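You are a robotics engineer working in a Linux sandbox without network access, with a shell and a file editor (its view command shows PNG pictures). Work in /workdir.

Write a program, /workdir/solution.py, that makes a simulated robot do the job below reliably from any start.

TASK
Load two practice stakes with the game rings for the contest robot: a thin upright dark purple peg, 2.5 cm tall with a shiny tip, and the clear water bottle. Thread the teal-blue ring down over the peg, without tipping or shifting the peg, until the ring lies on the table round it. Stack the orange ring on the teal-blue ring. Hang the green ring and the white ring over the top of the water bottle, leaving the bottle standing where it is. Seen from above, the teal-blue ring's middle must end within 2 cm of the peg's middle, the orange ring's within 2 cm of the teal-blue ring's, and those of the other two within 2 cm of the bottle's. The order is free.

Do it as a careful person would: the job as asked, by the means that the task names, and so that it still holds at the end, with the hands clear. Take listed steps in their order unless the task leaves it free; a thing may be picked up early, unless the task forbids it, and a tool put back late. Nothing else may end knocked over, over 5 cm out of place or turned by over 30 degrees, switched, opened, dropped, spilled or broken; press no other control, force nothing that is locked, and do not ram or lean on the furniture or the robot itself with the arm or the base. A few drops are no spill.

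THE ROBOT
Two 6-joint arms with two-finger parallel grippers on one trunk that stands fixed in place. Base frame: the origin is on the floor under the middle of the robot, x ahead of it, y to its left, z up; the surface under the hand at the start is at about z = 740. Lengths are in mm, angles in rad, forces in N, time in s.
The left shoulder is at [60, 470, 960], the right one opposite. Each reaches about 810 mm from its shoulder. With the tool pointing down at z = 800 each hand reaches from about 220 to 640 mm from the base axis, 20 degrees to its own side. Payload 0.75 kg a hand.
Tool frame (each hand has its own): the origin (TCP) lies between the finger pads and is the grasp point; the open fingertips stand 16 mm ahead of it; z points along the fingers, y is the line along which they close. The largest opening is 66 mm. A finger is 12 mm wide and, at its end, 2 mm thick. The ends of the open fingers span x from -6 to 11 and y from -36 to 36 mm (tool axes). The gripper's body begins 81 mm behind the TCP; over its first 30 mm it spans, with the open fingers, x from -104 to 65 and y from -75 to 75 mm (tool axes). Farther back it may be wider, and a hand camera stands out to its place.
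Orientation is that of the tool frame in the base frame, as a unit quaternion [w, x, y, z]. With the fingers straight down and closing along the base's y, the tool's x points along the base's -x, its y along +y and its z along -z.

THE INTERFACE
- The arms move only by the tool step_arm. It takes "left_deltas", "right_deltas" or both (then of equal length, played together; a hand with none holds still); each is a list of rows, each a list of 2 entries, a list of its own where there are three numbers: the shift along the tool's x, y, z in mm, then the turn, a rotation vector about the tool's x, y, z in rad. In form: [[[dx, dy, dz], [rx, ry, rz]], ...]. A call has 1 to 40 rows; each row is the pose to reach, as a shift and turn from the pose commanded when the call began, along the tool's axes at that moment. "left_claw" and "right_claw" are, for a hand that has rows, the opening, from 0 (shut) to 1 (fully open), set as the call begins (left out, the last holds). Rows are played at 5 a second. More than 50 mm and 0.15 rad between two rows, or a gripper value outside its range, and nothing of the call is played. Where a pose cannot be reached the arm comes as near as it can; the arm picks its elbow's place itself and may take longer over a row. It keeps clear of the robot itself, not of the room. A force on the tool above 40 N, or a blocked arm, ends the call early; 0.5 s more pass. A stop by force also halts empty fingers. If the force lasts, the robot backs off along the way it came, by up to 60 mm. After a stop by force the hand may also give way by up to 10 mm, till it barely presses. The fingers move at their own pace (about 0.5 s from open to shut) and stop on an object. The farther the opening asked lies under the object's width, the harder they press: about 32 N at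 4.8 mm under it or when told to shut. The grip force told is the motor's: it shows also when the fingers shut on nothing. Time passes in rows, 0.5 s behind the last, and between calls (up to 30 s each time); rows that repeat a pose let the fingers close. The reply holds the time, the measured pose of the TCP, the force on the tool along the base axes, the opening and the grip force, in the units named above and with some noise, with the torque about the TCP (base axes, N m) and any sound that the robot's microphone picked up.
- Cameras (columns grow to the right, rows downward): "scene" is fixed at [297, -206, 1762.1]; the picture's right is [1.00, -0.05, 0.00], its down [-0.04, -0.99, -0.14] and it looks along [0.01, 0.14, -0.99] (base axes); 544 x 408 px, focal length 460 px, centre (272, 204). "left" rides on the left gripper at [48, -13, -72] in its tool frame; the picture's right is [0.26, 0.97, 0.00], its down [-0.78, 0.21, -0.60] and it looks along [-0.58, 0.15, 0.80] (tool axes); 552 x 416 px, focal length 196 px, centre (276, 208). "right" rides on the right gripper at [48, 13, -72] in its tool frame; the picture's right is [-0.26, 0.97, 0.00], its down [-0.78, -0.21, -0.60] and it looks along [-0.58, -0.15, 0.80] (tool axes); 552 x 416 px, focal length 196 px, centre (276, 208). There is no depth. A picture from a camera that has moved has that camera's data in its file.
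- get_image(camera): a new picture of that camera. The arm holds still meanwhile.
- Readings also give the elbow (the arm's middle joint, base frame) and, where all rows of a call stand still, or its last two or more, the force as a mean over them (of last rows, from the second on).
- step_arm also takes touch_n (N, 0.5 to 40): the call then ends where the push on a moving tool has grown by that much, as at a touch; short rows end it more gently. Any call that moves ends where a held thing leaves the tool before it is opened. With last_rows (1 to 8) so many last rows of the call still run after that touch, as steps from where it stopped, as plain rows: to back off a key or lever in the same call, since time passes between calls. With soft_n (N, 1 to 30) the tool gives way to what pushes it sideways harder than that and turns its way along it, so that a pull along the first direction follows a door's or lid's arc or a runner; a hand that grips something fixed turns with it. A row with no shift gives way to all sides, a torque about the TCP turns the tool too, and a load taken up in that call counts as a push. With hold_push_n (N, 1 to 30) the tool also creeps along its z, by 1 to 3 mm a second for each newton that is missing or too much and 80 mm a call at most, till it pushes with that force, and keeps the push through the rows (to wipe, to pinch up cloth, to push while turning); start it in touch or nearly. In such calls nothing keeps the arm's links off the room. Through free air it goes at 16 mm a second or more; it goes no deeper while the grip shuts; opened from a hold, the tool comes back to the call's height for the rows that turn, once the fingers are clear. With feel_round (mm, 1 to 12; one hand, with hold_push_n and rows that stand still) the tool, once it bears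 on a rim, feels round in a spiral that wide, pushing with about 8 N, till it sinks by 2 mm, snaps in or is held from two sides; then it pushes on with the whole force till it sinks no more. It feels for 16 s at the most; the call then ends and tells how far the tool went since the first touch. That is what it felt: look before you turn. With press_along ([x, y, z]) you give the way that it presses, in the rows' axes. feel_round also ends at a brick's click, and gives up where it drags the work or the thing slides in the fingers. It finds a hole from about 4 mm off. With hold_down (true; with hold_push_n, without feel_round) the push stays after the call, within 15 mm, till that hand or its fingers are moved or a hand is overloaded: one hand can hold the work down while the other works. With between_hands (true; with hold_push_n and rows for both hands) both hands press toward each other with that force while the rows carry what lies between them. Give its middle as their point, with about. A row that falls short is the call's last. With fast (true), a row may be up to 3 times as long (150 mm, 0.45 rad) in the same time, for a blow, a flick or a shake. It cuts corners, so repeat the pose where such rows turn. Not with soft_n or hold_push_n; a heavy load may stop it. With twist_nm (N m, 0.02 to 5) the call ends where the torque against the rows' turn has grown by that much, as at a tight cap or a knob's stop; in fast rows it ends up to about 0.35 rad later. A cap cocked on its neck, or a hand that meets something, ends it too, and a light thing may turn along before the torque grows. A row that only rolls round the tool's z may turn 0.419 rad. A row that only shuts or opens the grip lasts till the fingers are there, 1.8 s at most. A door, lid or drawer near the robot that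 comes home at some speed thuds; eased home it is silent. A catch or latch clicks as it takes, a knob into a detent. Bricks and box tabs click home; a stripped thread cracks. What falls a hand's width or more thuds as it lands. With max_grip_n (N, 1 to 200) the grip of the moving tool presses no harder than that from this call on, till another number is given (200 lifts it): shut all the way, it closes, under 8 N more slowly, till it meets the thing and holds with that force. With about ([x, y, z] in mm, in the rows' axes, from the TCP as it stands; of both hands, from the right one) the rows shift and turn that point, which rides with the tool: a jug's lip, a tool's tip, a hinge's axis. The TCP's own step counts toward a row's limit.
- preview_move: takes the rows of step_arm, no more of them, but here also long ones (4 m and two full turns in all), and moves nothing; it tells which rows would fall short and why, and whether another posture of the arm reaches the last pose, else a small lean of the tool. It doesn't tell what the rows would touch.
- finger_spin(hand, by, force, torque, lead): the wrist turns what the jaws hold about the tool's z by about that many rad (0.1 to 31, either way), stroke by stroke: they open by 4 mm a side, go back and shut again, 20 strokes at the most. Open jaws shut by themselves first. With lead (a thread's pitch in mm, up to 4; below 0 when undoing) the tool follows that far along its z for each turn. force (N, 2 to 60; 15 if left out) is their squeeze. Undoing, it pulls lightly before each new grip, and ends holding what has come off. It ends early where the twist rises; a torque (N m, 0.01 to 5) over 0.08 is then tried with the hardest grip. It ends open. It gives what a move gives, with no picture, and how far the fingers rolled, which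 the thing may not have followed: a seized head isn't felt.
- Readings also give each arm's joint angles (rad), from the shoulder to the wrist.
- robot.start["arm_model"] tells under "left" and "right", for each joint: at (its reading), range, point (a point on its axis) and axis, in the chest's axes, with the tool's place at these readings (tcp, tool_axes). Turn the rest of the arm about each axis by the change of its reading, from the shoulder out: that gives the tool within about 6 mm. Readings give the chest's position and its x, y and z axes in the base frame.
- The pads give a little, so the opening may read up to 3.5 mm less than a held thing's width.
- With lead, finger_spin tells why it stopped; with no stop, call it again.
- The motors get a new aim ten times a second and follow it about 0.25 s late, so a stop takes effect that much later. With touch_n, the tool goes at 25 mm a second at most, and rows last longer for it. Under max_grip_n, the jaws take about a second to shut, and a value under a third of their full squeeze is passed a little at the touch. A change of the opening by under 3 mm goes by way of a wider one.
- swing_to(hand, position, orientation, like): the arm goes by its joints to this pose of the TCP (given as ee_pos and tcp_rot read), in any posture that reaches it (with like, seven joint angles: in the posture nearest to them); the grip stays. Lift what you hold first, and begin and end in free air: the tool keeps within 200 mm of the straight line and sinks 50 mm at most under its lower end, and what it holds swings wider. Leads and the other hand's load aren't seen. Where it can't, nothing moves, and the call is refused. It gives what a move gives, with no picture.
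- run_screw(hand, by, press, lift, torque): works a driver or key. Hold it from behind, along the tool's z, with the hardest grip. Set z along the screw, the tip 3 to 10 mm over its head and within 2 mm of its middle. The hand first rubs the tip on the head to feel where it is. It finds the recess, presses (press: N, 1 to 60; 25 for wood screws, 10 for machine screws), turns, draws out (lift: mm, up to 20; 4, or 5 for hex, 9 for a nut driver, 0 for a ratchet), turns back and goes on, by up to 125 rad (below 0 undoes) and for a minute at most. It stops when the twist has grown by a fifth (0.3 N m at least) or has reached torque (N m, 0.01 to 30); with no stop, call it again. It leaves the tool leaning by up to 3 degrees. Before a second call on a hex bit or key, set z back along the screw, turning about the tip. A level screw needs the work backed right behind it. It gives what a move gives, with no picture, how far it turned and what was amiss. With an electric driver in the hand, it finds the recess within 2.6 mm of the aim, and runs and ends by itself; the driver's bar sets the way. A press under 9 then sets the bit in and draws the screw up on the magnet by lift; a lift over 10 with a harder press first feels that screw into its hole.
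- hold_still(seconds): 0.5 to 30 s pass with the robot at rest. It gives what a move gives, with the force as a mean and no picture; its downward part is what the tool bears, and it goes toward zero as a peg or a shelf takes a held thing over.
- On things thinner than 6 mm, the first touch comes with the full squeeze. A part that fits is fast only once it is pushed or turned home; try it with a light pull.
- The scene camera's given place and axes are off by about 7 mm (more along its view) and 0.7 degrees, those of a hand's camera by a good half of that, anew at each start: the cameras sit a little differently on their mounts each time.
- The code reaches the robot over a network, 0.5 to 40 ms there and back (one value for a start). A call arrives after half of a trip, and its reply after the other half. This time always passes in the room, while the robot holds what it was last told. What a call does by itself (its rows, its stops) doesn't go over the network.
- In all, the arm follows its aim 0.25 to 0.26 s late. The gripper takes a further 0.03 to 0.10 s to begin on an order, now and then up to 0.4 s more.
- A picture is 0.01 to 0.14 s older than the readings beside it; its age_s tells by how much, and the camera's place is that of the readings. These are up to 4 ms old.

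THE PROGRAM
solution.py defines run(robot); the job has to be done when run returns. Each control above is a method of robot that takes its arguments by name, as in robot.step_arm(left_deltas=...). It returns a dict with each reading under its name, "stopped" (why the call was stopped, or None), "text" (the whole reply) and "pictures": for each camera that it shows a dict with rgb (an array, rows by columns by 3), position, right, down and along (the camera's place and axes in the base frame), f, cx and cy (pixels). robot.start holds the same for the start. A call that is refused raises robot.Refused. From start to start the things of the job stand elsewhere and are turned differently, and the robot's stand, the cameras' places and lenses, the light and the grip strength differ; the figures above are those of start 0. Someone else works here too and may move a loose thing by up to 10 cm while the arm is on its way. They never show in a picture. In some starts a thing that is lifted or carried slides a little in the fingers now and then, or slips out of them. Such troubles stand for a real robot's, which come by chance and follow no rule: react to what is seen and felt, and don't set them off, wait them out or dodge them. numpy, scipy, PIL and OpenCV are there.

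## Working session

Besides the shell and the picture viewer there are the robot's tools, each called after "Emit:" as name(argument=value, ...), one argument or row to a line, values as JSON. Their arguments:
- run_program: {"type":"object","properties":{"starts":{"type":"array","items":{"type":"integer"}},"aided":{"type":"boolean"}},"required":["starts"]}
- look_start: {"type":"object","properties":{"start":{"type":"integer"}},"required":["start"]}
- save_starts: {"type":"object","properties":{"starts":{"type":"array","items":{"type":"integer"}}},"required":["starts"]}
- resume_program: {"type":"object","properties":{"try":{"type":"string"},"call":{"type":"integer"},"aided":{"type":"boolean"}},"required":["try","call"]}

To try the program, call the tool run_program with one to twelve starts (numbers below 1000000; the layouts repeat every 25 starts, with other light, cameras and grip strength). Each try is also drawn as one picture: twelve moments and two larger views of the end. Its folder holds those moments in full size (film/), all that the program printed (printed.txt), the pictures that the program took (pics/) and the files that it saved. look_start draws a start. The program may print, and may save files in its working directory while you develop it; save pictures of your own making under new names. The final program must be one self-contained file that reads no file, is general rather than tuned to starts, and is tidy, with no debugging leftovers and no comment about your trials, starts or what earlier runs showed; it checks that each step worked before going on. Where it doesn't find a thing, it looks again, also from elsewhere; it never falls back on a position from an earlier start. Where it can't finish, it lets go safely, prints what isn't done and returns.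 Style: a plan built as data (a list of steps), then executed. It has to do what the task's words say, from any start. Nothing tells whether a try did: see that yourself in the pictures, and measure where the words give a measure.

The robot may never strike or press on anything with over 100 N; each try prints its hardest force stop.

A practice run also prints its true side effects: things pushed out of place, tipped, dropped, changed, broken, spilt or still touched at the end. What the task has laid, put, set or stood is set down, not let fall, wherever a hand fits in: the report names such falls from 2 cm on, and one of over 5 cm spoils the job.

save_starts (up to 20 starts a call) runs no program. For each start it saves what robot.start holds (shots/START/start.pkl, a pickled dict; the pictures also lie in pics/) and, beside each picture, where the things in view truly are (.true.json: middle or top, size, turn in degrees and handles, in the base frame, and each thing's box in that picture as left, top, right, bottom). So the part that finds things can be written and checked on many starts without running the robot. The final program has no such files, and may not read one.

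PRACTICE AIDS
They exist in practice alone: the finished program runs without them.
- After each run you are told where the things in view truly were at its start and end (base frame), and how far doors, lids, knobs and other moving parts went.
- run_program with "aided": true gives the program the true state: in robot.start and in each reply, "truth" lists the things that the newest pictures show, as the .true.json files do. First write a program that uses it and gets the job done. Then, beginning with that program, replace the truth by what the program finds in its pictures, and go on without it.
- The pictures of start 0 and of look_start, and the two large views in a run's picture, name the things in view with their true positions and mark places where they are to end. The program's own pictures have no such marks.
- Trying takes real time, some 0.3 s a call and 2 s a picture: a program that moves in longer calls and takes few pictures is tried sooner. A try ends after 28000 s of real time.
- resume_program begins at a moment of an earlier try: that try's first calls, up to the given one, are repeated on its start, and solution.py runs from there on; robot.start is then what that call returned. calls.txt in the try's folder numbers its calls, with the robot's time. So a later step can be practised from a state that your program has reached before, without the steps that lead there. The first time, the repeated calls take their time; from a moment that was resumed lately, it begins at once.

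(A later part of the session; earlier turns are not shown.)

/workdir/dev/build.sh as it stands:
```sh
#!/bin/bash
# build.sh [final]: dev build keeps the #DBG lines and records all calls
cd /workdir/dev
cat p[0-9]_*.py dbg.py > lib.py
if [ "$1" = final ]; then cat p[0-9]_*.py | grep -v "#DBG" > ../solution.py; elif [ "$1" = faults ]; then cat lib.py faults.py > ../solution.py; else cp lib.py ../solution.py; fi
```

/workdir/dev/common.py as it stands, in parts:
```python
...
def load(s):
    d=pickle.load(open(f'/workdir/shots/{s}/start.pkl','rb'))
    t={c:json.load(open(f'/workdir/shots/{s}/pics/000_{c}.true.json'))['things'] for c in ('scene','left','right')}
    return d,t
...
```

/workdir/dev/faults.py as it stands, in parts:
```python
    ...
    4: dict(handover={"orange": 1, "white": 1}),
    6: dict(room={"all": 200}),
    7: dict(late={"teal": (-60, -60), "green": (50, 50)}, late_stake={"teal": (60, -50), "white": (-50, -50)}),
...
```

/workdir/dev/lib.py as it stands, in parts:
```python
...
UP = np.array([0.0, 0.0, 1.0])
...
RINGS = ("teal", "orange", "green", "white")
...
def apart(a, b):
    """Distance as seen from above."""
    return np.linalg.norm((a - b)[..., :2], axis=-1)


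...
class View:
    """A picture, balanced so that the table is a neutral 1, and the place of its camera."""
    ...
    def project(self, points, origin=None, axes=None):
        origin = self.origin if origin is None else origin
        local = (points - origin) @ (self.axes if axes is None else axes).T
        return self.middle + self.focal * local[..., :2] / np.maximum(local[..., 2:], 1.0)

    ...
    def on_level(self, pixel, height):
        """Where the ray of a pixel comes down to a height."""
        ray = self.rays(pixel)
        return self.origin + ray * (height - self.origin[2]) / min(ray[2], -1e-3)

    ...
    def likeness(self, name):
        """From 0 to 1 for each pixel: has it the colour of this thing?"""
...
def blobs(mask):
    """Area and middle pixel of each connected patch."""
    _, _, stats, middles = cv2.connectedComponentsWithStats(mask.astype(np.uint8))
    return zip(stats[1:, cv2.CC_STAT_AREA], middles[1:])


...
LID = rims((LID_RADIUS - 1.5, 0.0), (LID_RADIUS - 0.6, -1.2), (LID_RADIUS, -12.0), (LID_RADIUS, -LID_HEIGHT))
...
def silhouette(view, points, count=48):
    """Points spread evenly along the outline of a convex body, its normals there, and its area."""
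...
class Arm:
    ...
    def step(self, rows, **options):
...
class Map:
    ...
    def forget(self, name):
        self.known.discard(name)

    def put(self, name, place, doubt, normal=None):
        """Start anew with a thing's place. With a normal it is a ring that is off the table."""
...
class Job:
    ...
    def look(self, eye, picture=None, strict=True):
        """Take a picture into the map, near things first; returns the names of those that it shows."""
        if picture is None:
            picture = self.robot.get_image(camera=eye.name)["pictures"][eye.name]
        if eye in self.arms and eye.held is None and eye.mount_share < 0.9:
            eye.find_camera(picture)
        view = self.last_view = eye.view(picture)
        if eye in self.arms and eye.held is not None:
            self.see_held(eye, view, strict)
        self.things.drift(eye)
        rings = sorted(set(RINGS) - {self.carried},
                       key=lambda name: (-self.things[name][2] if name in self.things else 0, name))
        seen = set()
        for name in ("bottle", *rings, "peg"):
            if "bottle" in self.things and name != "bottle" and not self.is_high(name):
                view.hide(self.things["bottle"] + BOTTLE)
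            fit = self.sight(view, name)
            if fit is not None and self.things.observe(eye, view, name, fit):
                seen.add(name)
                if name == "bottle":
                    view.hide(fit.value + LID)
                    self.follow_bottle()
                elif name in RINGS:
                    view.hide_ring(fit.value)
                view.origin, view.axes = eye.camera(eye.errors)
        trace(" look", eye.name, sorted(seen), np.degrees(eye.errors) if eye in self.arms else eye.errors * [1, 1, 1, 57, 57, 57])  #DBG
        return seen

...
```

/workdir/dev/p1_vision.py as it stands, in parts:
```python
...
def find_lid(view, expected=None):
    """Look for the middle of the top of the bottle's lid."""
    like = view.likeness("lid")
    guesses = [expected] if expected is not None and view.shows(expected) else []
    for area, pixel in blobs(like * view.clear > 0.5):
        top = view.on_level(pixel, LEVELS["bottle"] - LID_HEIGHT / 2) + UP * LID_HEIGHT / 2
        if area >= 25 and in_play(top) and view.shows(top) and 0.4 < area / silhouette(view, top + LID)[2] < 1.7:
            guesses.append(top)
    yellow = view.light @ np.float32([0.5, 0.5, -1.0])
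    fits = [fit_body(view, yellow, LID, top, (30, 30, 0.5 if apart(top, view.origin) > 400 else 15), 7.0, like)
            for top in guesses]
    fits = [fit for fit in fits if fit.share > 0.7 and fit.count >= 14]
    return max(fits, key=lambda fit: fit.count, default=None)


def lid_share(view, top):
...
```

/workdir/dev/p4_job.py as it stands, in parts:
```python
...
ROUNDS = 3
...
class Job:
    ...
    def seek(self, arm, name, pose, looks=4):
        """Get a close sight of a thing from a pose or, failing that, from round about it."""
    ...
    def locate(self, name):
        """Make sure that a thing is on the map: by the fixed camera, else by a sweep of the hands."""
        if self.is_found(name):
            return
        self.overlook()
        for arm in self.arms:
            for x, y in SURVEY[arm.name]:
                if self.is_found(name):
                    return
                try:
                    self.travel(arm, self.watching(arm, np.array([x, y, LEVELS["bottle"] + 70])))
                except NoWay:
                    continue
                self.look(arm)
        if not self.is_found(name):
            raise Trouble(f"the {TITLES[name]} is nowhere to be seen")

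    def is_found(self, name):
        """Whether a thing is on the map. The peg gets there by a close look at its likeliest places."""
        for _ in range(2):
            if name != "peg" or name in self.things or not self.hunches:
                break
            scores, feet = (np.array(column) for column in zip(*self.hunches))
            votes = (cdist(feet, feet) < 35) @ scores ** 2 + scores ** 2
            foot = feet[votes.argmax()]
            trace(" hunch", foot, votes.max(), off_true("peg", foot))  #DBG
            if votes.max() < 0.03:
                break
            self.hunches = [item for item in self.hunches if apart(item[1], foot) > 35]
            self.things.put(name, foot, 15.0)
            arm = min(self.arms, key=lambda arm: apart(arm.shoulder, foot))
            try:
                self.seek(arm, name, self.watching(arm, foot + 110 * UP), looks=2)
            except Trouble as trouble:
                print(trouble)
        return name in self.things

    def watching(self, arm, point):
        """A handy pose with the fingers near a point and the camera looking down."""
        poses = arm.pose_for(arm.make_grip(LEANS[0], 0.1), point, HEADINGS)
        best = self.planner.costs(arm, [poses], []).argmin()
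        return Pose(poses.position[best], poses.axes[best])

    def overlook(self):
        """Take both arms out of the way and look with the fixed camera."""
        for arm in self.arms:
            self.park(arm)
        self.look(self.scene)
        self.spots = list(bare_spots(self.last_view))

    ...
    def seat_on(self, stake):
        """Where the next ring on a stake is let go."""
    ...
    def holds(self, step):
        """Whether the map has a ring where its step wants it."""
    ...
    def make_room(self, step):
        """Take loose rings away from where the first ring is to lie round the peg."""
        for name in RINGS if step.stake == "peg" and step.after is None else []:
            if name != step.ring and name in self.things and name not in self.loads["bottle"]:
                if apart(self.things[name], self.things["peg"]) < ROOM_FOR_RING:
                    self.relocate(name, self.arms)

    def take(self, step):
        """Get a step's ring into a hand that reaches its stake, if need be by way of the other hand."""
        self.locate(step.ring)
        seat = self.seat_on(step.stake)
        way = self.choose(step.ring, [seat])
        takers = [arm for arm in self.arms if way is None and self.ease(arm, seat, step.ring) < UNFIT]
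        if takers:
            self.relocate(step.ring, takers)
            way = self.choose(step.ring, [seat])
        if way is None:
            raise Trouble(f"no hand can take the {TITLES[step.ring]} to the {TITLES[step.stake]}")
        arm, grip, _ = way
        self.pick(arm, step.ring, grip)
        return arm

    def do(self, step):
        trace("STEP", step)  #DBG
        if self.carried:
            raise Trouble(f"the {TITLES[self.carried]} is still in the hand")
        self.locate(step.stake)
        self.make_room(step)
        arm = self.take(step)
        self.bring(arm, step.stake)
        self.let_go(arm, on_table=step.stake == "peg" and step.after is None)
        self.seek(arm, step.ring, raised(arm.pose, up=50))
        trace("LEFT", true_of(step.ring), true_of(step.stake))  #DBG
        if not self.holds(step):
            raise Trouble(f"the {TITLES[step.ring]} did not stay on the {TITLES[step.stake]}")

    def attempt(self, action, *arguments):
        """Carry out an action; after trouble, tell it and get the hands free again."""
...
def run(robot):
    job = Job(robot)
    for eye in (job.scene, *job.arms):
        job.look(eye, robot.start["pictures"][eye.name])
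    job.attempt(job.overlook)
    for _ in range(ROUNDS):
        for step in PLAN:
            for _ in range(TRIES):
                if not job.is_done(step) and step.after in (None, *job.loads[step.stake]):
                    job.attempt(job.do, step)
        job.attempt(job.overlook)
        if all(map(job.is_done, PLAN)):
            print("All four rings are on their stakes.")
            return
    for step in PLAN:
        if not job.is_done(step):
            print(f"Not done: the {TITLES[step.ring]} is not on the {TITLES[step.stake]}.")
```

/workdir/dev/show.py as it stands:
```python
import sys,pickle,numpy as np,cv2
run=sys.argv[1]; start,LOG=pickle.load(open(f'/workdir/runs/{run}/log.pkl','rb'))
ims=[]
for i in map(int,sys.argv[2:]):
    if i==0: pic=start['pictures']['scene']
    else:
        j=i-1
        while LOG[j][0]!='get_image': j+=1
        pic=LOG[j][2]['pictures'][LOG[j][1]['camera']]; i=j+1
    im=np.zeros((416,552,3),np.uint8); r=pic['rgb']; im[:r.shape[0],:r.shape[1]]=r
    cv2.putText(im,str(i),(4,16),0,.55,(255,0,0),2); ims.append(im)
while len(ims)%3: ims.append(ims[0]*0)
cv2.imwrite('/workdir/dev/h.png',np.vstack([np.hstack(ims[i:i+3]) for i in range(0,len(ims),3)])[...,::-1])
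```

Emit:
run_program(
  starts=[2,4,6,7,9],
  aided=true,
)

```text
start 2: the program ran to its end; ended at 534 s after 264 calls; force stops 0; side effects: ring was dropped, not set down; picture: runs/014_start2/film.png
truly, at the start (base frame, mm): game ring middle [469.0, 300.0, 753.0], turned -85.0 degrees; side table top [560.0, 70.0, 740.0], turned -90.0 degrees; game ring middle [275.0, 266.0, 753.0], turned -50.0 degrees; game ring middle [276.0, -302.0, 753.0], turned -98.0 degrees; water bottle middle [601.0, -182.0, 846.0], turned 35.0 degrees; game ring middle [358.0, -103.0, 753.0], turned 5.0 degrees; stepped spacer stack middle [488.0, 78.0, 752.0], turned -90.0 degrees; lid middle [601.0, -182.0, 950.0], turned 35.0 degrees
truly, at the end (base frame, mm): game ring middle [487.0, 78.0, 753.0], turned 115.0 degrees; side table top [560.0, 70.0, 740.0], turned -90.0 degrees; game ring middle [488.0, 79.0, 779.0], turned 131.0 degrees; game ring middle [601.0, -182.0, 895.0], turned -10.0 degrees; water bottle middle [601.0, -182.0, 846.0], turned 35.0 degrees; game ring middle [599.0, -182.0, 921.0], turned -154.0 degrees; outlet tester middle [296.0, -441.0, 753.0], turned -60.0 degrees; build log middle [400.0, 530.0, 746.0], turned -90.0 degrees; sponge middle [450.0, -450.0, 756.0]; lift stick middle [426.0, -663.0, 797.0], turned to -0.0 degrees (shut -24.0, open 24.0)
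truly, parts that move: lift stick turns from -24 (shut) to 24 (open) degrees: -0 at the start, -0 to -0 on the way, -0 at the end; drive stick turns from -24 (shut) to 24 (open) degrees: 0 at the start, 0 to 0 on the way, 0 at the end; surface cleaner trigger turns from 0 (shut) to 20 (open) degrees: -0 at the start, -0 to -0 on the way, -0 at the end; desk lamp switch slides from 0 (shut) to 2 (open) mm: -0 at the start, -0 to -0 on the way, -0 at the end; conveyor button slides from 0 (shut) to 2 (open) mm: -0 at the start, -0 to -0 on the way, -0 at the end; controller power button slides from 0 (shut) to 2 (open) mm: -0 at the start, -0 to -0 on the way, -0 at the end
Trouble: injected slip
Trouble: injected slip
Trouble: injected slip
Trouble: the white ring is nowhere to be seen
Trouble: the white ring is nowhere to be seen
Trouble: the white ring is nowhere to be seen
Trouble: the white ring is nowhere to be seen
Trouble: the white ring is nowhere to be seen
Not done: the white ring is not on the water bottle.

start 4: the program ran to its end; ended at 310 s after 165 calls; force stops 0; side effects: none; picture: runs/014_start4/film.png
truly, at the start (base frame, mm): game ring middle [436.0, 132.0, 753.0], turned 4.0 degrees; side table top [560.0, 70.0, 740.0], turned -90.0 degrees; game ring middle [249.0, 229.0, 753.0], turned 172.0 degrees; game ring middle [292.0, -315.0, 753.0], turned 104.0 degrees; water bottle middle [485.0, -301.0, 846.0], turned -132.0 degrees; game ring middle [368.0, -150.0, 753.0], turned -73.0 degrees; stepped spacer stack middle [525.0, 142.0, 752.0], turned -90.0 degrees; lid middle [485.0, -301.0, 950.0], turned -132.0 degrees
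truly, at the end (base frame, mm): game ring middle [525.0, 139.0, 753.0], turned -77.0 degrees; side table top [560.0, 70.0, 740.0], turned -90.0 degrees; game ring middle [525.0, 139.0, 779.0], turned 0.0 degrees; game ring middle [485.0, -302.0, 897.0], turned -95.0 degrees; water bottle middle [485.0, -301.0, 846.0], turned -132.0 degrees; game ring middle [484.0, -302.0, 923.0], turned 33.0 degrees; lid middle [485.0, -301.0, 950.0], turned -132.0 degrees; outlet tester middle [296.0, -441.0, 753.0], turned -60.0 degrees; build log middle [400.0, 530.0, 746.0], turned -90.0 degrees; sponge middle [450.0, -465.0, 756.0]; lift stick middle [426.0, -663.0, 797.0], turned to -0.0 degrees (shut -24.0, open 24.0)
truly, parts that move: lift stick turns from -24 (shut) to 24 (open) degrees: -0 at the start, -0 to -0 on the way, -0 at the end; surface cleaner trigger turns from 0 (shut) to 20 (open) degrees: -0 at the start, -0 to -0 on the way, -0 at the end; desk lamp switch slides from 0 (shut) to 2 (open) mm: -0 at the start, -0 to -0 on the way, -0 at the end; drive stick turns from -24 (shut) to 24 (open) degrees: 0 at the start, 0 to 0 on the way, 0 at the end; controller power button slides from 0 (shut) to 2 (open) mm: -0 at the start, -0 to -0 on the way, -0 at the end; conveyor button slides from 0 (shut) to 2 (open) mm: -0 at the start, -0 to -0 on the way, -0 at the end
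All four rings are on their stakes.

start 6: the program ran to its end; ended at 207 s after 113 calls; force stops 0; side effects: none; picture: runs/014_start6/film.png
truly, at the start (base frame, mm): game ring middle [489.0, 210.0, 753.0], turned -175.0 degrees; side table top [610.0, 20.0, 740.0], turned -90.0 degrees; game ring middle [308.0, 293.0, 753.0], turned 5.0 degrees; game ring middle [352.0, -302.0, 753.0], turned -13.0 degrees; water bottle middle [460.0, -141.0, 846.0], turned -73.0 degrees; game ring middle [304.0, -108.0, 753.0], turned 174.0 degrees; stepped spacer stack middle [468.0, 57.0, 752.0], turned -90.0 degrees; lid middle [460.0, -141.0, 950.0], turned -73.0 degrees
truly, at the end (base frame, mm): game ring middle [468.0, 56.0, 753.0], turned 72.0 degrees; side table top [610.0, 20.0, 740.0], turned -90.0 degrees; game ring middle [468.0, 57.0, 779.0], turned 174.0 degrees; game ring middle [460.0, -141.0, 895.0], turned -148.0 degrees; water bottle middle [460.0, -141.0, 846.0], turned -73.0 degrees; game ring middle [458.0, -144.0, 921.0], turned -35.0 degrees; stepped spacer stack middle [468.0, 57.0, 752.0], turned -90.0 degrees; lid middle [460.0, -141.0, 950.0], turned -73.0 degrees; outlet tester middle [346.0, -491.0, 753.0], turned -60.0 degrees; vice jaw middle [240.0, 750.0, 810.0], slid to 0.0 (shut 0.0, open 80.0); build log middle [450.0, 480.0, 746.0], turned -90.0 degrees
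truly, parts that move: vice jaw slides from 0 (shut) to 80 (open) mm: 0 at the start, 0 to 0 on the way, 0 at the end; surface cleaner trigger turns from 0 (shut) to 20 (open) degrees: -0 at the start, -0 to -0 on the way, -0 at the end; lift stick turns from -24 (shut) to 24 (open) degrees: -0 at the start, -0 to -0 on the way, -0 at the end
All four rings are on their stakes.

start 7: the program ran to its end; ended at 300 s after 152 calls; force stops 0; side effects: none; picture: runs/014_start7/film.png
truly, at the start (base frame, mm): game ring middle [487.0, 309.0, 753.0], turned -95.0 degrees; side table top [560.0, 20.0, 740.0], turned -90.0 degrees; game ring middle [252.0, 218.0, 753.0], turned 102.0 degrees; game ring middle [420.0, -311.0, 753.0], turned 53.0 degrees; water bottle middle [507.0, -102.0, 846.0], turned -27.0 degrees; game ring middle [287.0, -101.0, 753.0], turned 18.0 degrees; stepped spacer stack middle [373.0, 68.0, 752.0], turned -90.0 degrees; lid middle [507.0, -102.0, 950.0], turned -27.0 degrees; build log middle [400.0, 480.0, 746.0], turned -90.0 degrees
truly, at the end (base frame, mm): game ring middle [374.0, 65.0, 753.0], turned -155.0 degrees; game ring middle [373.0, 65.0, 779.0], turned -177.0 degrees; game ring middle [507.0, -103.0, 897.0], turned -82.0 degrees; water bottle middle [507.0, -102.0, 846.0], turned -27.0 degrees; game ring middle [507.0, -106.0, 923.0], turned -151.0 degrees; stepped spacer stack middle [373.0, 68.0, 752.0], turned -90.0 degrees; outlet tester middle [296.0, -491.0, 753.0], turned -60.0 degrees; build log middle [400.0, 480.0, 746.0], turned -90.0 degrees; vice jaw middle [190.0, 750.0, 810.0], slid to 0.0 (shut 0.0, open 80.0); sponge middle [407.0, -470.0, 756.0]
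truly, parts that move: vice jaw slides from 0 (shut) to 80 (open) mm: 0 at the start, 0 to 0 on the way, 0 at the end; lift stick turns from -24 (shut) to 24 (open) degrees: -0 at the start, -0 to -0 on the way, -0 at the end; desk lamp switch slides from 0 (shut) to 2 (open) mm: -0 at the start, -0 to -0 on the way, -0 at the end; surface cleaner trigger turns from 0 (shut) to 20 (open) degrees: -0 at the start, -0 to -0 on the way, -0 at the end
Trouble: the water bottle is not to be seen where it was
All four rings are on their stakes.

start 9: the program ran to its end; ended at 252 s after 132 calls; force stops 0; side effects: none; picture: runs/014_start9/film.png
truly, at the start (base frame, mm): game ring middle [456.0, 348.0, 753.0], turned -171.0 degrees; side table top [560.0, 70.0, 740.0], turned -90.0 degrees; game ring middle [263.0, 309.0, 753.0], turned 121.0 degrees; game ring middle [286.0, -226.0, 753.0], turned 144.0 degrees; water bottle middle [397.0, -64.0, 846.0], turned 114.0 degrees; game ring middle [357.0, 101.0, 753.0], turned -49.0 degrees; stepped spacer stack middle [551.0, 181.0, 752.0], turned -90.0 degrees; lid middle [397.0, -64.0, 950.0], turned 114.0 degrees; build log middle [400.0, 530.0, 746.0], turned -90.0 degrees; sponge middle [450.0, -321.0, 756.0]
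truly, at the end (base frame, mm): game ring middle [550.0, 179.0, 753.0], turned -11.0 degrees; side table top [560.0, 70.0, 740.0], turned -90.0 degrees; game ring middle [551.0, 178.0, 779.0], turned -69.0 degrees; game ring middle [397.0, -64.0, 895.0], turned 40.0 degrees; water bottle middle [397.0, -64.0, 846.0], turned 115.0 degrees; game ring middle [394.0, -62.0, 921.0], turned 31.0 degrees; outlet tester middle [296.0, -441.0, 753.0], turned -60.0 degrees; build log middle [400.0, 530.0, 746.0], turned -90.0 degrees; lift stick middle [426.0, -663.0, 797.0], turned to -0.0 degrees (shut -24.0, open 24.0); sponge middle [450.0, -321.0, 756.0]
truly, parts that move: lift stick turns from -24 (shut) to 24 (open) degrees: -0 at the start, -0 to -0 on the way, -0 at the end; surface cleaner trigger turns from 0 (shut) to 20 (open) degrees: -0 at the start, -0 to -0 on the way, -0 at the end; desk lamp switch slides from 0 (shut) to 2 (open) mm: -0 at the start, -0 to -0 on the way, -0 at the end
Trouble: the white ring is no longer where the hand was going
All four rings are on their stakes.
```

```bash
cd /workdir && python3 dev/audit.py 014 | cut -c1-520; grep -n -A14 "FAULT drop white" runs/014_start2/trace.txt | cut -c1-170; echo; grep -A26 "FAULT late_stake \['bottle'" runs/014_start7/trace.txt | cut -c1-170 | head -50
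```

```text
014_start2 clear 1 err 5.2 heldshare 0.76 thread 3.2 17:FAULT drop teal, 19:T, 24:anew teal, 91:FAULT drop green, 93:T, 97:anew green, 97:cost 8.78, 100:chi113 r green, 100:chi113 r green, 100:anew green^, 140:FAULT drop white, 142:T, 166:T, 190:T, 213:T, 237:T, 260:T
014_start4 clear 2 err 4.0 heldshare 0.82 thread 3.3 32:FAULT handover orange, 49:slide 4mm/5d, 90:anew bottle, 117:FAULT handover white, 135:slide 3mm/3d
014_start6 clear 1 err 6.7 heldshare 0.86 thread 2.8 24:slide 3mm/5d
014_start7 clear 3 err 4.0 heldshare 0.85 thread 2.9 10:FAULT late ['teal'], 12:chi1196 l teal, 12:anew teal, 21:FAULT late_stake ['peg'], 24:chi642 l peg, 24:anew peg, 65:FAULT late ['green'], 67:chi973 r green, 67:anew green, 104:FAULT late_stake ['bottle',, 112:T, 117:anew bottle
014_start9 clear -6 err 5.3 heldshare 0.90 thread 3.3 36:FAULT late ['orange'], 38:chi80 l orange, 38:anew orange, 48:FAULT late_stake ['peg',, 51:chi177 l teal, 51:anew teal, 51:chi101 l peg, 51:anew peg, 80:FAULT late_stake ['bottle'], 82:chi234 r bottle, 82:anew bottle, 99:FAULT late ['white'], 101:T, 104:chi40 s white, 104:anew white
243:[140] FAULT drop white [ 555.4 -187.5  995.1]
244-[142] TROUBLE injected slip
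245-[144]  route right 0 0 11.92 53.92
246-[146]   s orange d1320 s0.98 n118 chi0 [488.3  76.2 779.1] off [ 0.3 -2.8  0.4]
247-[146]  look scene ['orange'] [-2.6  0.7 -7.9 -0.5  0.1  0. ]
248-[146] STEP Step(ring='white', stake='bottle', after=None)
249-[147]   s bottle d1183 s0.81 n39 chi0 [ 598.7 -185.4  956.1] 
250-[147]   s orange d1320 s0.98 n118 chi0 [488.4  76.4 779.1] off [ 0.4 -2.6  0.4]
251-[147]  look scene ['bottle', 'orange'] [-2.7  0.6 -8.  -0.5  0.1  0. ]
252-[147]  route left 0 0 60.8 137.1
253-[149]   l orange d400 s0.99 n119 chi0 [488.5  76.5 779.1] off [ 0.5 -2.5  0.4]
254-[149]   l teal d415 s0.97 n35 chi0 [487.1  75.8 752.8] off [ 0.1 -2.2  0.1]
255-[149]  look left ['orange', 'teal'] [-0.9  0.1  0.1  1.4 -0.9 -5. ]
256-[149]  route left 0 0 89.2 131.2
257-[151]   l orange d338 s1.00 n120 chi0 [488.   76.8 778.9] off [-0.  -2.2  0.2]

[104] FAULT late_stake ['bottle', 'green'] (-50, -50)
[104]  route right 0 0 15.23 57.23
[106]  held 0.96 73 [ 2.8 34.3 25.8] [  1.   22.7 -52.6] off [ 2.3 -0.9  0.6] tilt 1 gap 26.4
[106]  look right [] [ 0.3  0.1 -0.1 -0.9 -0.7  2.7]
[106]  route right 0 140 5.29 61.49
[108]  held 0.97 74 [ 2.4 34.2 25.9] [  0.3  23.  -52.5] off [ 2.1 -1.4  0.4] tilt 1 gap 26.1
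[108]   r orange d312 s1.00 n70 chi0 [376.7  62.4 779.5] off [ 3.7 -2.6  0.8]
[108]  look right ['orange'] [ 0.3  0.1 -0.1 -0.9 -0.7  2.7]
[108]  route right 0 0 18.16 63.69
[110]  held 0.93 71 [ 2.5 34.1 26. ] [  0.1  22.9 -52.5] off [ 2.8 -1.   0.4] tilt 1 gap 26.3
[110]  look right [] [ 0.3  0.1 -0.1 -0.9 -0.7  2.7]
[110]  route right 0 0 65.77 107.77
[112]  held 0.99 76 [ 2.5 34.  26.2] [  0.6  22.4 -52.7] off [ 2.6 -0.8 -0.4] tilt 2 gap 26.3
[112]  look right [] [ 0.3  0.1 -0.1 -0.9 -0.7  2.7]
[112] TROUBLE the water bottle is not to be seen where it was
[114]  route right 0 0 78.33 124.84
[117]   s bottle d876 s1.00 n48 chi0 [ 508.5 -104.4  956. ] 
[117]  anew bottle [ 508.5 -104.4  956. ] None
[117]   s green d915 s0.96 n95 chi0 [ 508.5 -104.5  898.3] off [ 1.5 -1.5  1.6] tilt 4
[117]   s orange d1068 s0.98 n118 chi0 [376.6  62.4 779.5] off [ 3.6 -2.6  0.8]
[117]  look scene ['bottle', 'green', 'orange'] [-0.3 -5.   0.2  0.5 -0.   0. ]
[117]  route right 920 0 3.0 37.66
[120]  held 0.97 74 [ 2.5 34.3 26.1] [  0.2  22.9 -52.5] off [ 1.9 -0.5  0.4] tilt 1 gap 26.3
[120]  look right [] [ 0.3  0.1 -0.1 -0.9 -0.7  2.7]
[121]  move right [ 334.9 -106.2  763.9] err [ 0.5 -0.4  0.7] [-9.9, -12.3, 5.1]
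[123] STEP Step(ring='white', stake='bottle', after=None)
[123]  choose white 0.83 ('right', array([  0. ,  23.4, -52.3]))
```

```bash
cd /workdir && python3 dev/show.py 014_start7 104 106 108 110 112 120
```

```text
(no output)
```

View /workdir/dev/h.png

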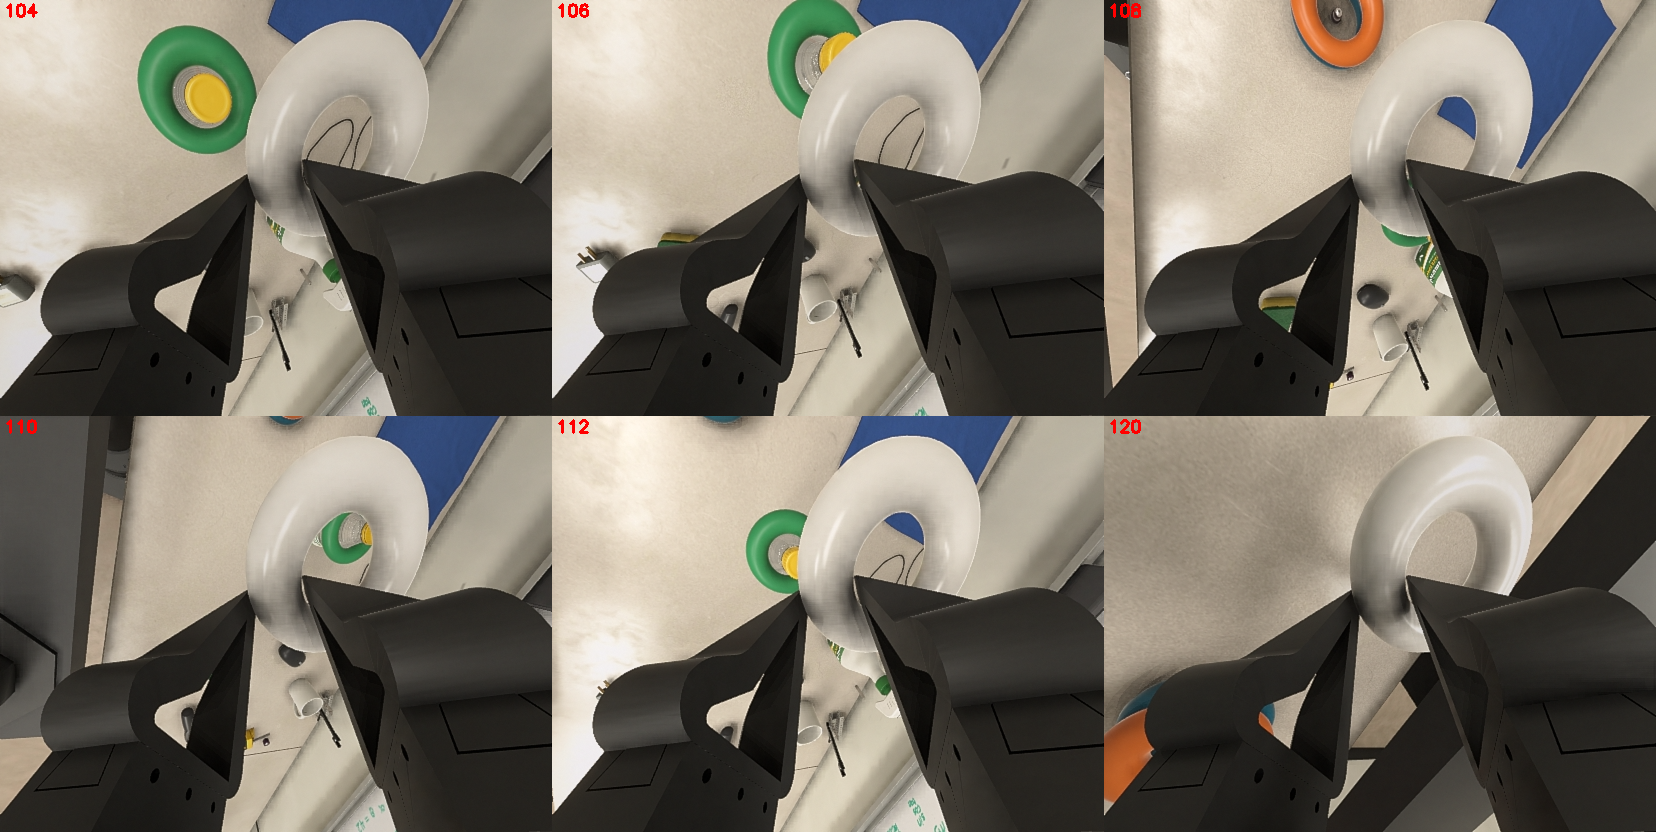

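```bash
cd /workdir && grep -E "bottle" runs/014_start4/trace.txt | cut -c1-150 | head -20; echo; grep -E " route " runs/014_start9/trace.txt | awk '$(NF-1)<0'
```

```text
[90]   r bottle d311 s1.00 n48 chi0 [ 488.1 -303.2  956. ] off [ 3.1 -2.2 -0.5]
[90]  anew bottle [ 488.1 -303.2  956. ] None
[90]  look right ['bottle', 'orange', 'white'] [ 0.3  0.1  0.  -0.4  0.3 -1.2]
[90] STEP Step(ring='green', stake='bottle', after=None)
[106]   r bottle d167 s1.00 n48 chi1 [ 484.7 -301.3  956. ] off [-0.3 -0.3 -0.5]
[106]  look right ['bottle'] [ 0.   0.3 -0.4 -0.   0.7 -1.2]
[109]   r bottle d114 s1.00 n17 chi0 [ 484.5 -301.2  956. ] off [-0.5 -0.2 -0.5]
[109]  look right ['bottle'] [ 0.   0.3 -0.3 -0.   0.7 -1.2]
[117]   r bottle d142 s1.00 n48 chi0 [ 484.4 -301.2  956.1] off [-0.6 -0.2 -0.4]
[117]  look right ['bottle', 'green'] [ 0.   0.3 -0.3 -0.   0.7 -1.2]
[117] STEP Step(ring='white', stake='bottle', after=None)
[119]   s bottle d1045 s0.94 n45 chi0 [ 484.8 -301.3  956.1] off [-0.2 -0.3 -0.4]
[119]  look scene ['bottle', 'green', 'orange', 'white'] [ 0.1 -2.2 -0.6  0.   0.1  0.5]
[152]   r bottle d168 s1.00 n48 chi0 [ 484.  -301.7  956. ] off [-1.  -0.7 -0.5]
[152]  look right ['bottle', 'green'] [-0.1  0.3 -0.3  0.1  0.9 -1.2]
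[155]   r bottle d115 s1.00 n17 chi0 [ 483.8 -301.8  956. ] off [-1.2 -0.8 -0.5]
[155]  look right ['bottle'] [-0.1  0.3 -0.4  0.1  0.9 -1.2]
[159]   r bottle d91 s0.93 n14 chi0 [ 483.6 -301.9  956. ] off [-1.4 -0.9 -0.5]
[159]  look right ['bottle'] [-0.1  0.3 -0.4  0.   0.9 -1.2]
[163]   r bottle d162 s1.00 n48 chi0 [ 483.7 -301.8  956. ] off [-1.3 -0.8 -0.5]

[18]  route left 1100 140 -1.91 31.49
[45]  route left 1100 140 -3.13 22.82
[48]  route left 1100 140 -2.9 33.97
[64]  route left 1100 140 -5.72 54.46
```

```bash
cd /workdir && cat > /tmp/t4.py <<'E'
import sys,pickle; sys.path.insert(0,'/workdir/dev')
from lib import *
start,LOG=pickle.load(open('/workdir/runs/014_start4/log.pkl','rb'))
pics=[start['pictures']['scene']]+[r['pictures']['scene'] for k,kw,r in LOG if k=='get_image' and kw['camera']=='scene'][:1]
out=[]
for p in pics:
    v=View(p); top=np.array([485,-301,956.]); c=v.project(top).astype(int)
    like=v.likeness('lid')
    print([(a,px.round(), round(a/silhouette(v,v.on_level(px,947)+9*UP+LID)[2],2)) for a,px in blobs(like>.5) if a>15], c)
    crop=p['rgb'][max(c[1]-40,0):c[1]+40,c[0]-50:c[0]+50]; m=(like[max(c[1]-40,0):c[1]+40,c[0]-50:c[0]+50,None]*255).repeat(3,2).astype(np.uint8)
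    out.append(cv2.resize(np.hstack([crop,m]),None,fx=4,fy=4,interpolation=0))
cv2.imwrite('/workdir/dev/h.png',np.vstack(out)[...,::-1])
E
python3 /tmp/t4.py
```

```text
[(np.int32(315), array([266.,  68.]), np.float64(1.93)), (np.int32(673), array([201.,  75.]), np.float64(3.83)), (np.int32(127), array([232., 130.]), np.float64(0.46))] [206  70]
[(np.int32(292), array([263.,  68.]), np.float64(1.79)), (np.int32(671), array([201.,  75.]), np.float64(3.82)), (np.int32(143), array([314.,  76.]), np.float64(0.81)), (np.int32(139), array([231., 129.]), np.float64(0.5))] [206  70]
```

View /workdir/dev/h.png

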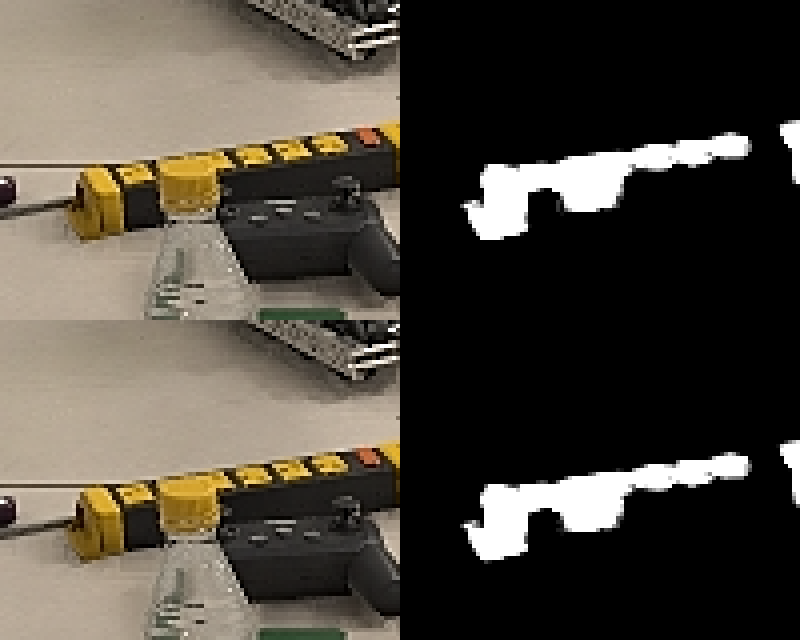

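```bash
cd /workdir && python3 - <<'E'
def sub(f,a,b):
    s=open(f).read(); assert s.count(a)==1,(f,a,s.count(a)); open(f,'w').write(s.replace(a,b))
J='dev/p4_job.py'
sub('dev/p1_vision.py','''    fits = [fit for fit in fits if fit.share > 0.7 and fit.count >= 14]
    return max(fits, key=lambda fit: fit.count, default=None)
''','''    fits = [fit for fit in fits if fit.share > 0.7 and fit.count >= 14]
    near = [fit for fit in fits if expected is not None and apart(fit.value, expected) < 40]
    return max(near or fits, key=lambda fit: fit.count, default=None)
''')
sub(J,'''        """Make sure that a thing is on the map: by the fixed camera, else by a sweep of the hands."""
        if self.is_found(name):
            return
        self.overlook()
''','''        """Make sure that a thing is on the map: by the fixed camera, else by a sweep of the hands."""
        if self.is_found(name):
            return
        self.overlook()
        for stake in self.loads:  # a ring that slipped may have landed on one
            if name in RINGS and name not in self.things and stake in self.things:
                self.inspect(name, self.seat_on(stake).centre, UP)
''')
sub(J,'''            self.things.put(name, foot, 15.0)
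            arm = min(self.arms, key=lambda arm: apart(arm.shoulder, foot))
            try:
                self.seek(arm, name, self.watching(arm, foot + 110 * UP), looks=2)
            except Trouble as trouble:
                print(trouble)
        return name in self.things
''','''            self.inspect(name, foot)
        return name in self.things

    def inspect(self, name, place, normal=None):
        """Take a close look at a place where a thing may be; it gets on the map only if it is seen."""
        self.things.put(name, place, 15.0, normal)
        arm = min(self.arms, key=lambda arm: apart(arm.shoulder, place))
        try:
            self.seek(arm, name, self.watching(arm, place + 110 * UP), looks=2)
        except Trouble:
            self.things.forget(name)
''')
sub(J,'''        self.locate(step.ring)
        seat = self.seat_on(step.stake)
        way =''','''        seat = self.seat_on(step.stake)
        way =''')
sub(J,'''        self.locate(step.stake)
        self.make_room(step)
''','''        self.locate(step.stake)
        self.locate(step.ring)
        if self.holds(step):
            return
        self.make_room(step)
''')
sub(J,'''    job.attempt(job.overlook)
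    for _ in range(ROUNDS):''','''    job.attempt(job.overlook)
    job.attempt(job.locate, "bottle")  # the hands stay high until they know where it stands
    for _ in range(ROUNDS):''')
sub('dev/faults.py','''    6: dict(room={"all": 200}),''','''    6: dict(room={"all": 215}),
    10: dict(drop={"orange": (4, .9), "green": (4, .9)}),
    11: dict(drop={"teal": (4, .9), "white": (3, .6)}),''')
E
dev/build.sh faults; cat runs/014_start2/calls.txt | sed -n 136,146p
```

```text
136 254.1 s step_arm
137 255.4 s step_arm
138 255.4 s get_image
139 258.6 s step_arm
140 259.8 s step_arm
141 261.3 s step_arm
142 263.0 s step_arm
143 264.4 s step_arm
144 266.3 s step_arm
145 271.6 s step_arm
146 271.6 s get_image
```

Emit:
run_program(
  starts=[2,4,6,10,11],
  aided=true,
)

```text
start 2: the program ran to its end; ended at 501 s after 248 calls; force stops 0; side effects: ring was dropped, not set down; picture: runs/015_start2/film.png
truly, at the start (base frame, mm): game ring middle [469.0, 300.0, 753.0], turned -85.0 degrees; side table top [560.0, 70.0, 740.0], turned -90.0 degrees; game ring middle [275.0, 266.0, 753.0], turned -50.0 degrees; game ring middle [276.0, -302.0, 753.0], turned -98.0 degrees; water bottle middle [601.0, -182.0, 846.0], turned 35.0 degrees; game ring middle [358.0, -103.0, 753.0], turned 5.0 degrees; stepped spacer stack middle [488.0, 78.0, 752.0], turned -90.0 degrees; lid middle [601.0, -182.0, 950.0], turned 35.0 degrees
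truly, at the end (base frame, mm): game ring middle [491.0, 77.0, 753.0], turned 115.0 degrees; side table top [560.0, 70.0, 740.0], turned -90.0 degrees; game ring middle [489.0, 78.0, 779.0], turned 131.0 degrees; game ring middle [601.0, -182.0, 895.0], turned -100.0 degrees; water bottle middle [601.0, -182.0, 846.0], turned 35.0 degrees; game ring middle [599.0, -182.0, 921.0], turned -153.0 degrees; stepped spacer stack middle [488.0, 78.0, 752.0], turned -90.0 degrees; outlet tester middle [296.0, -441.0, 753.0], turned -60.0 degrees; lift stick middle [426.0, -663.0, 797.0], turned to -0.0 degrees (shut -24.0, open 24.0); build log middle [400.0, 530.0, 746.0], turned -90.0 degrees; sponge middle [450.0, -450.0, 756.0]
truly, parts that move: lift stick turns from -24 (shut) to 24 (open) degrees: -0 at the start, -0 to -0 on the way, -0 at the end; drive stick turns from -24 (shut) to 24 (open) degrees: 0 at the start, 0 to 0 on the way, 0 at the end; surface cleaner trigger turns from 0 (shut) to 20 (open) degrees: -0 at the start, -0 to -0 on the way, -0 at the end; desk lamp switch slides from 0 (shut) to 2 (open) mm: -0 at the start, -0 to -0 on the way, -0 at the end
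Trouble: injected slip
Trouble: injected slip
Trouble: injected slip
Trouble: the white ring is not to be seen where it was
Trouble: the white ring is no longer where the hand was going
Trouble: the white ring is not to be seen where it was
Trouble: the white ring is not to be seen where it was
Trouble: the white ring is not to be seen where it was
Not done: the white ring is not on the water bottle.

start 4: the program ran to its end; ended at 312 s after 165 calls; force stops 0; side effects: none; picture: runs/015_start4/film.png
truly, at the start (base frame, mm): game ring middle [436.0, 132.0, 753.0], turned 4.0 degrees; side table top [560.0, 70.0, 740.0], turned -90.0 degrees; game ring middle [249.0, 229.0, 753.0], turned 172.0 degrees; game ring middle [292.0, -315.0, 753.0], turned 104.0 degrees; water bottle middle [485.0, -301.0, 846.0], turned -132.0 degrees; game ring middle [368.0, -150.0, 753.0], turned -73.0 degrees; stepped spacer stack middle [525.0, 142.0, 752.0], turned -90.0 degrees; lid middle [485.0, -301.0, 950.0], turned -132.0 degrees
truly, at the end (base frame, mm): game ring middle [527.0, 141.0, 753.0], turned -66.0 degrees; side table top [560.0, 70.0, 740.0], turned -90.0 degrees; game ring middle [527.0, 139.0, 779.0], turned 0.0 degrees; game ring middle [485.0, -301.0, 897.0], turned -97.0 degrees; water bottle middle [485.0, -301.0, 846.0], turned -132.0 degrees; game ring middle [483.0, -302.0, 923.0], turned 28.0 degrees; stepped spacer stack middle [525.0, 142.0, 752.0], turned -90.0 degrees; lid middle [485.0, -301.0, 950.0], turned -132.0 degrees; outlet tester middle [296.0, -441.0, 753.0], turned -60.0 degrees; sponge middle [450.0, -465.0, 756.0]; lift stick middle [426.0, -663.0, 797.0], turned to -0.0 degrees (shut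 -24.0, open 24.0)
truly, parts that move: lift stick turns from -24 (shut) to 24 (open) degrees: -0 at the start, -0 to -0 on the way, -0 at the end; surface cleaner trigger turns from 0 (shut) to 20 (open) degrees: -0 at the start, -0 to -0 on the way, -0 at the end; desk lamp switch slides from 0 (shut) to 2 (open) mm: -0 at the start, -0 to -0 on the way, -0 at the end; drive stick turns from -24 (shut) to 24 (open) degrees: 0 at the start, 0 to 0 on the way, 0 at the end
All four rings are on their stakes.

start 6: the program ran to its end; ended at 206 s after 113 calls; force stops 0; side effects: none; picture: runs/015_start6/film.png
truly, at the start (base frame, mm): game ring middle [489.0, 210.0, 753.0], turned -175.0 degrees; side table top [610.0, 20.0, 740.0], turned -90.0 degrees; game ring middle [308.0, 293.0, 753.0], turned 5.0 degrees; game ring middle [352.0, -302.0, 753.0], turned -13.0 degrees; water bottle middle [460.0, -141.0, 846.0], turned -73.0 degrees; game ring middle [304.0, -108.0, 753.0], turned 174.0 degrees; stepped spacer stack middle [468.0, 57.0, 752.0], turned -90.0 degrees; lid middle [460.0, -141.0, 950.0], turned -73.0 degrees
truly, at the end (base frame, mm): game ring middle [469.0, 56.0, 753.0], turned 61.0 degrees; side table top [610.0, 20.0, 740.0], turned -90.0 degrees; game ring middle [469.0, 57.0, 779.0], turned 168.0 degrees; game ring middle [461.0, -141.0, 895.0], turned -148.0 degrees; water bottle middle [460.0, -141.0, 846.0], turned -73.0 degrees; game ring middle [459.0, -143.0, 921.0], turned -35.0 degrees; stepped spacer stack middle [468.0, 57.0, 752.0], turned -90.0 degrees; lid middle [460.0, -141.0, 950.0], turned -73.0 degrees; outlet tester middle [346.0, -491.0, 753.0], turned -60.0 degrees;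 vice jaw middle [240.0, 750.0, 810.0], slid to 0.0 (shut 0.0, open 80.0); build log middle [450.0, 480.0, 746.0], turned -90.0 degrees
truly, parts that move: vice jaw slides from 0 (shut) to 80 (open) mm: 0 at the start, 0 to 0 on the way, 0 at the end; surface cleaner trigger turns from 0 (shut) to 20 (open) degrees: -0 at the start, -0 to -0 on the way, -0 at the end; lift stick turns from -24 (shut) to 24 (open) degrees: -0 at the start, -0 to -0 on the way, -0 at the end
All four rings are on their stakes.

start 10: the program ran to its end; ended at 277 s after 145 calls; force stops 0; side effects: ring was dropped, not set down; picture: runs/015_start10/film.png
truly, at the start (base frame, mm): game ring middle [478.0, 233.0, 753.0], turned -174.0 degrees; side table top [610.0, 20.0, 740.0], turned -90.0 degrees; game ring middle [319.0, 220.0, 753.0], turned 61.0 degrees; game ring middle [329.0, -238.0, 753.0], turned 140.0 degrees; water bottle middle [497.0, -105.0, 846.0], turned -15.0 degrees; game ring middle [367.0, 44.0, 753.0], turned -164.0 degrees; stepped spacer stack middle [516.0, 99.0, 752.0], turned -90.0 degrees; lid middle [497.0, -105.0, 950.0], turned -15.0 degrees; build log middle [450.0, 480.0, 746.0], turned -90.0 degrees
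truly, at the end (base frame, mm): game ring middle [515.0, 98.0, 753.0], turned 55.0 degrees; side table top [610.0, 20.0, 740.0], turned -90.0 degrees; game ring middle [516.0, 100.0, 779.0], turned -121.0 degrees; game ring middle [497.0, -105.0, 895.0], turned -60.0 degrees; water bottle middle [497.0, -105.0, 846.0], turned -15.0 degrees; game ring middle [497.0, -106.0, 921.0], turned -173.0 degrees; stepped spacer stack middle [516.0, 99.0, 752.0], turned -90.0 degrees; outlet tester middle [346.0, -491.0, 753.0], turned -60.0 degrees; build log middle [450.0, 480.0, 746.0], turned -90.0 degrees; vice jaw middle [240.0, 750.0, 810.0], slid to 0.0 (shut 0.0, open 80.0); sponge middle [500.0, -403.0, 756.0]
truly, parts that move: vice jaw slides from 0 (shut) to 80 (open) mm: 0 at the start, 0 to 0 on the way, 0 at the end; desk lamp switch slides from 0 (shut) to 2 (open) mm: -0 at the start, -0 to -0 on the way, -0 at the end; surface cleaner trigger turns from 0 (shut) to 20 (open) degrees: -0 at the start, -0 to -0 on the way, -0 at the end
Trouble: injected slip
Trouble: injected slip
All four rings are on their stakes.

start 11: the program ran to its end; ended at 233 s after 128 calls; force stops 0; side effects: none; picture: runs/015_start11/film.png
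truly, at the start (base frame, mm): game ring middle [431.0, 287.0, 753.0], turned -89.0 degrees; side table top [560.0, 70.0, 740.0], turned -90.0 degrees; game ring middle [272.0, 286.0, 753.0], turned 34.0 degrees; game ring middle [330.0, -221.0, 753.0], turned 100.0 degrees; water bottle middle [529.0, -75.0, 846.0], turned 81.0 degrees; game ring middle [258.0, 29.0, 753.0], turned -172.0 degrees; stepped spacer stack middle [459.0, 118.0, 752.0], turned -90.0 degrees; lid middle [529.0, -75.0, 950.0], turned 81.0 degrees
truly, at the end (base frame, mm): game ring middle [459.0, 118.0, 753.0], turned 11.0 degrees; side table top [560.0, 70.0, 740.0], turned -90.0 degrees; game ring middle [459.0, 118.0, 779.0], turned -166.0 degrees; game ring middle [529.0, -75.0, 895.0], turned -84.0 degrees; water bottle middle [529.0, -75.0, 846.0], turned 81.0 degrees; game ring middle [528.0, -77.0, 921.0], turned -173.0 degrees; stepped spacer stack middle [459.0, 118.0, 752.0], turned -90.0 degrees; outlet tester middle [296.0, -441.0, 753.0], turned -60.0 degrees; lift stick middle [426.0, -663.0, 797.0], turned to -0.0 degrees (shut -24.0, open 24.0); build log middle [400.0, 530.0, 746.0], turned -90.0 degrees; sponge middle [450.0, -358.0, 756.0]; game controller middle [467.0, -628.0, 759.0], turned -170.0 degrees
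truly, parts that move: lift stick turns from -24 (shut) to 24 (open) degrees: -0 at the start, -0 to -0 on the way, -0 at the end; drive stick turns from -24 (shut) to 24 (open) degrees: 0 at the start, 0 to 0 on the way, 0 at the end; surface cleaner trigger turns from 0 (shut) to 20 (open) degrees: -0 at the start, -0 to -0 on the way, -0 at the end; desk lamp switch slides from 0 (shut) to 2 (open) mm: -0 at the start, -0 to -0 on the way, -0 at the end
Trouble: injected slip
Trouble: injected slip
All four rings are on their stakes.
```

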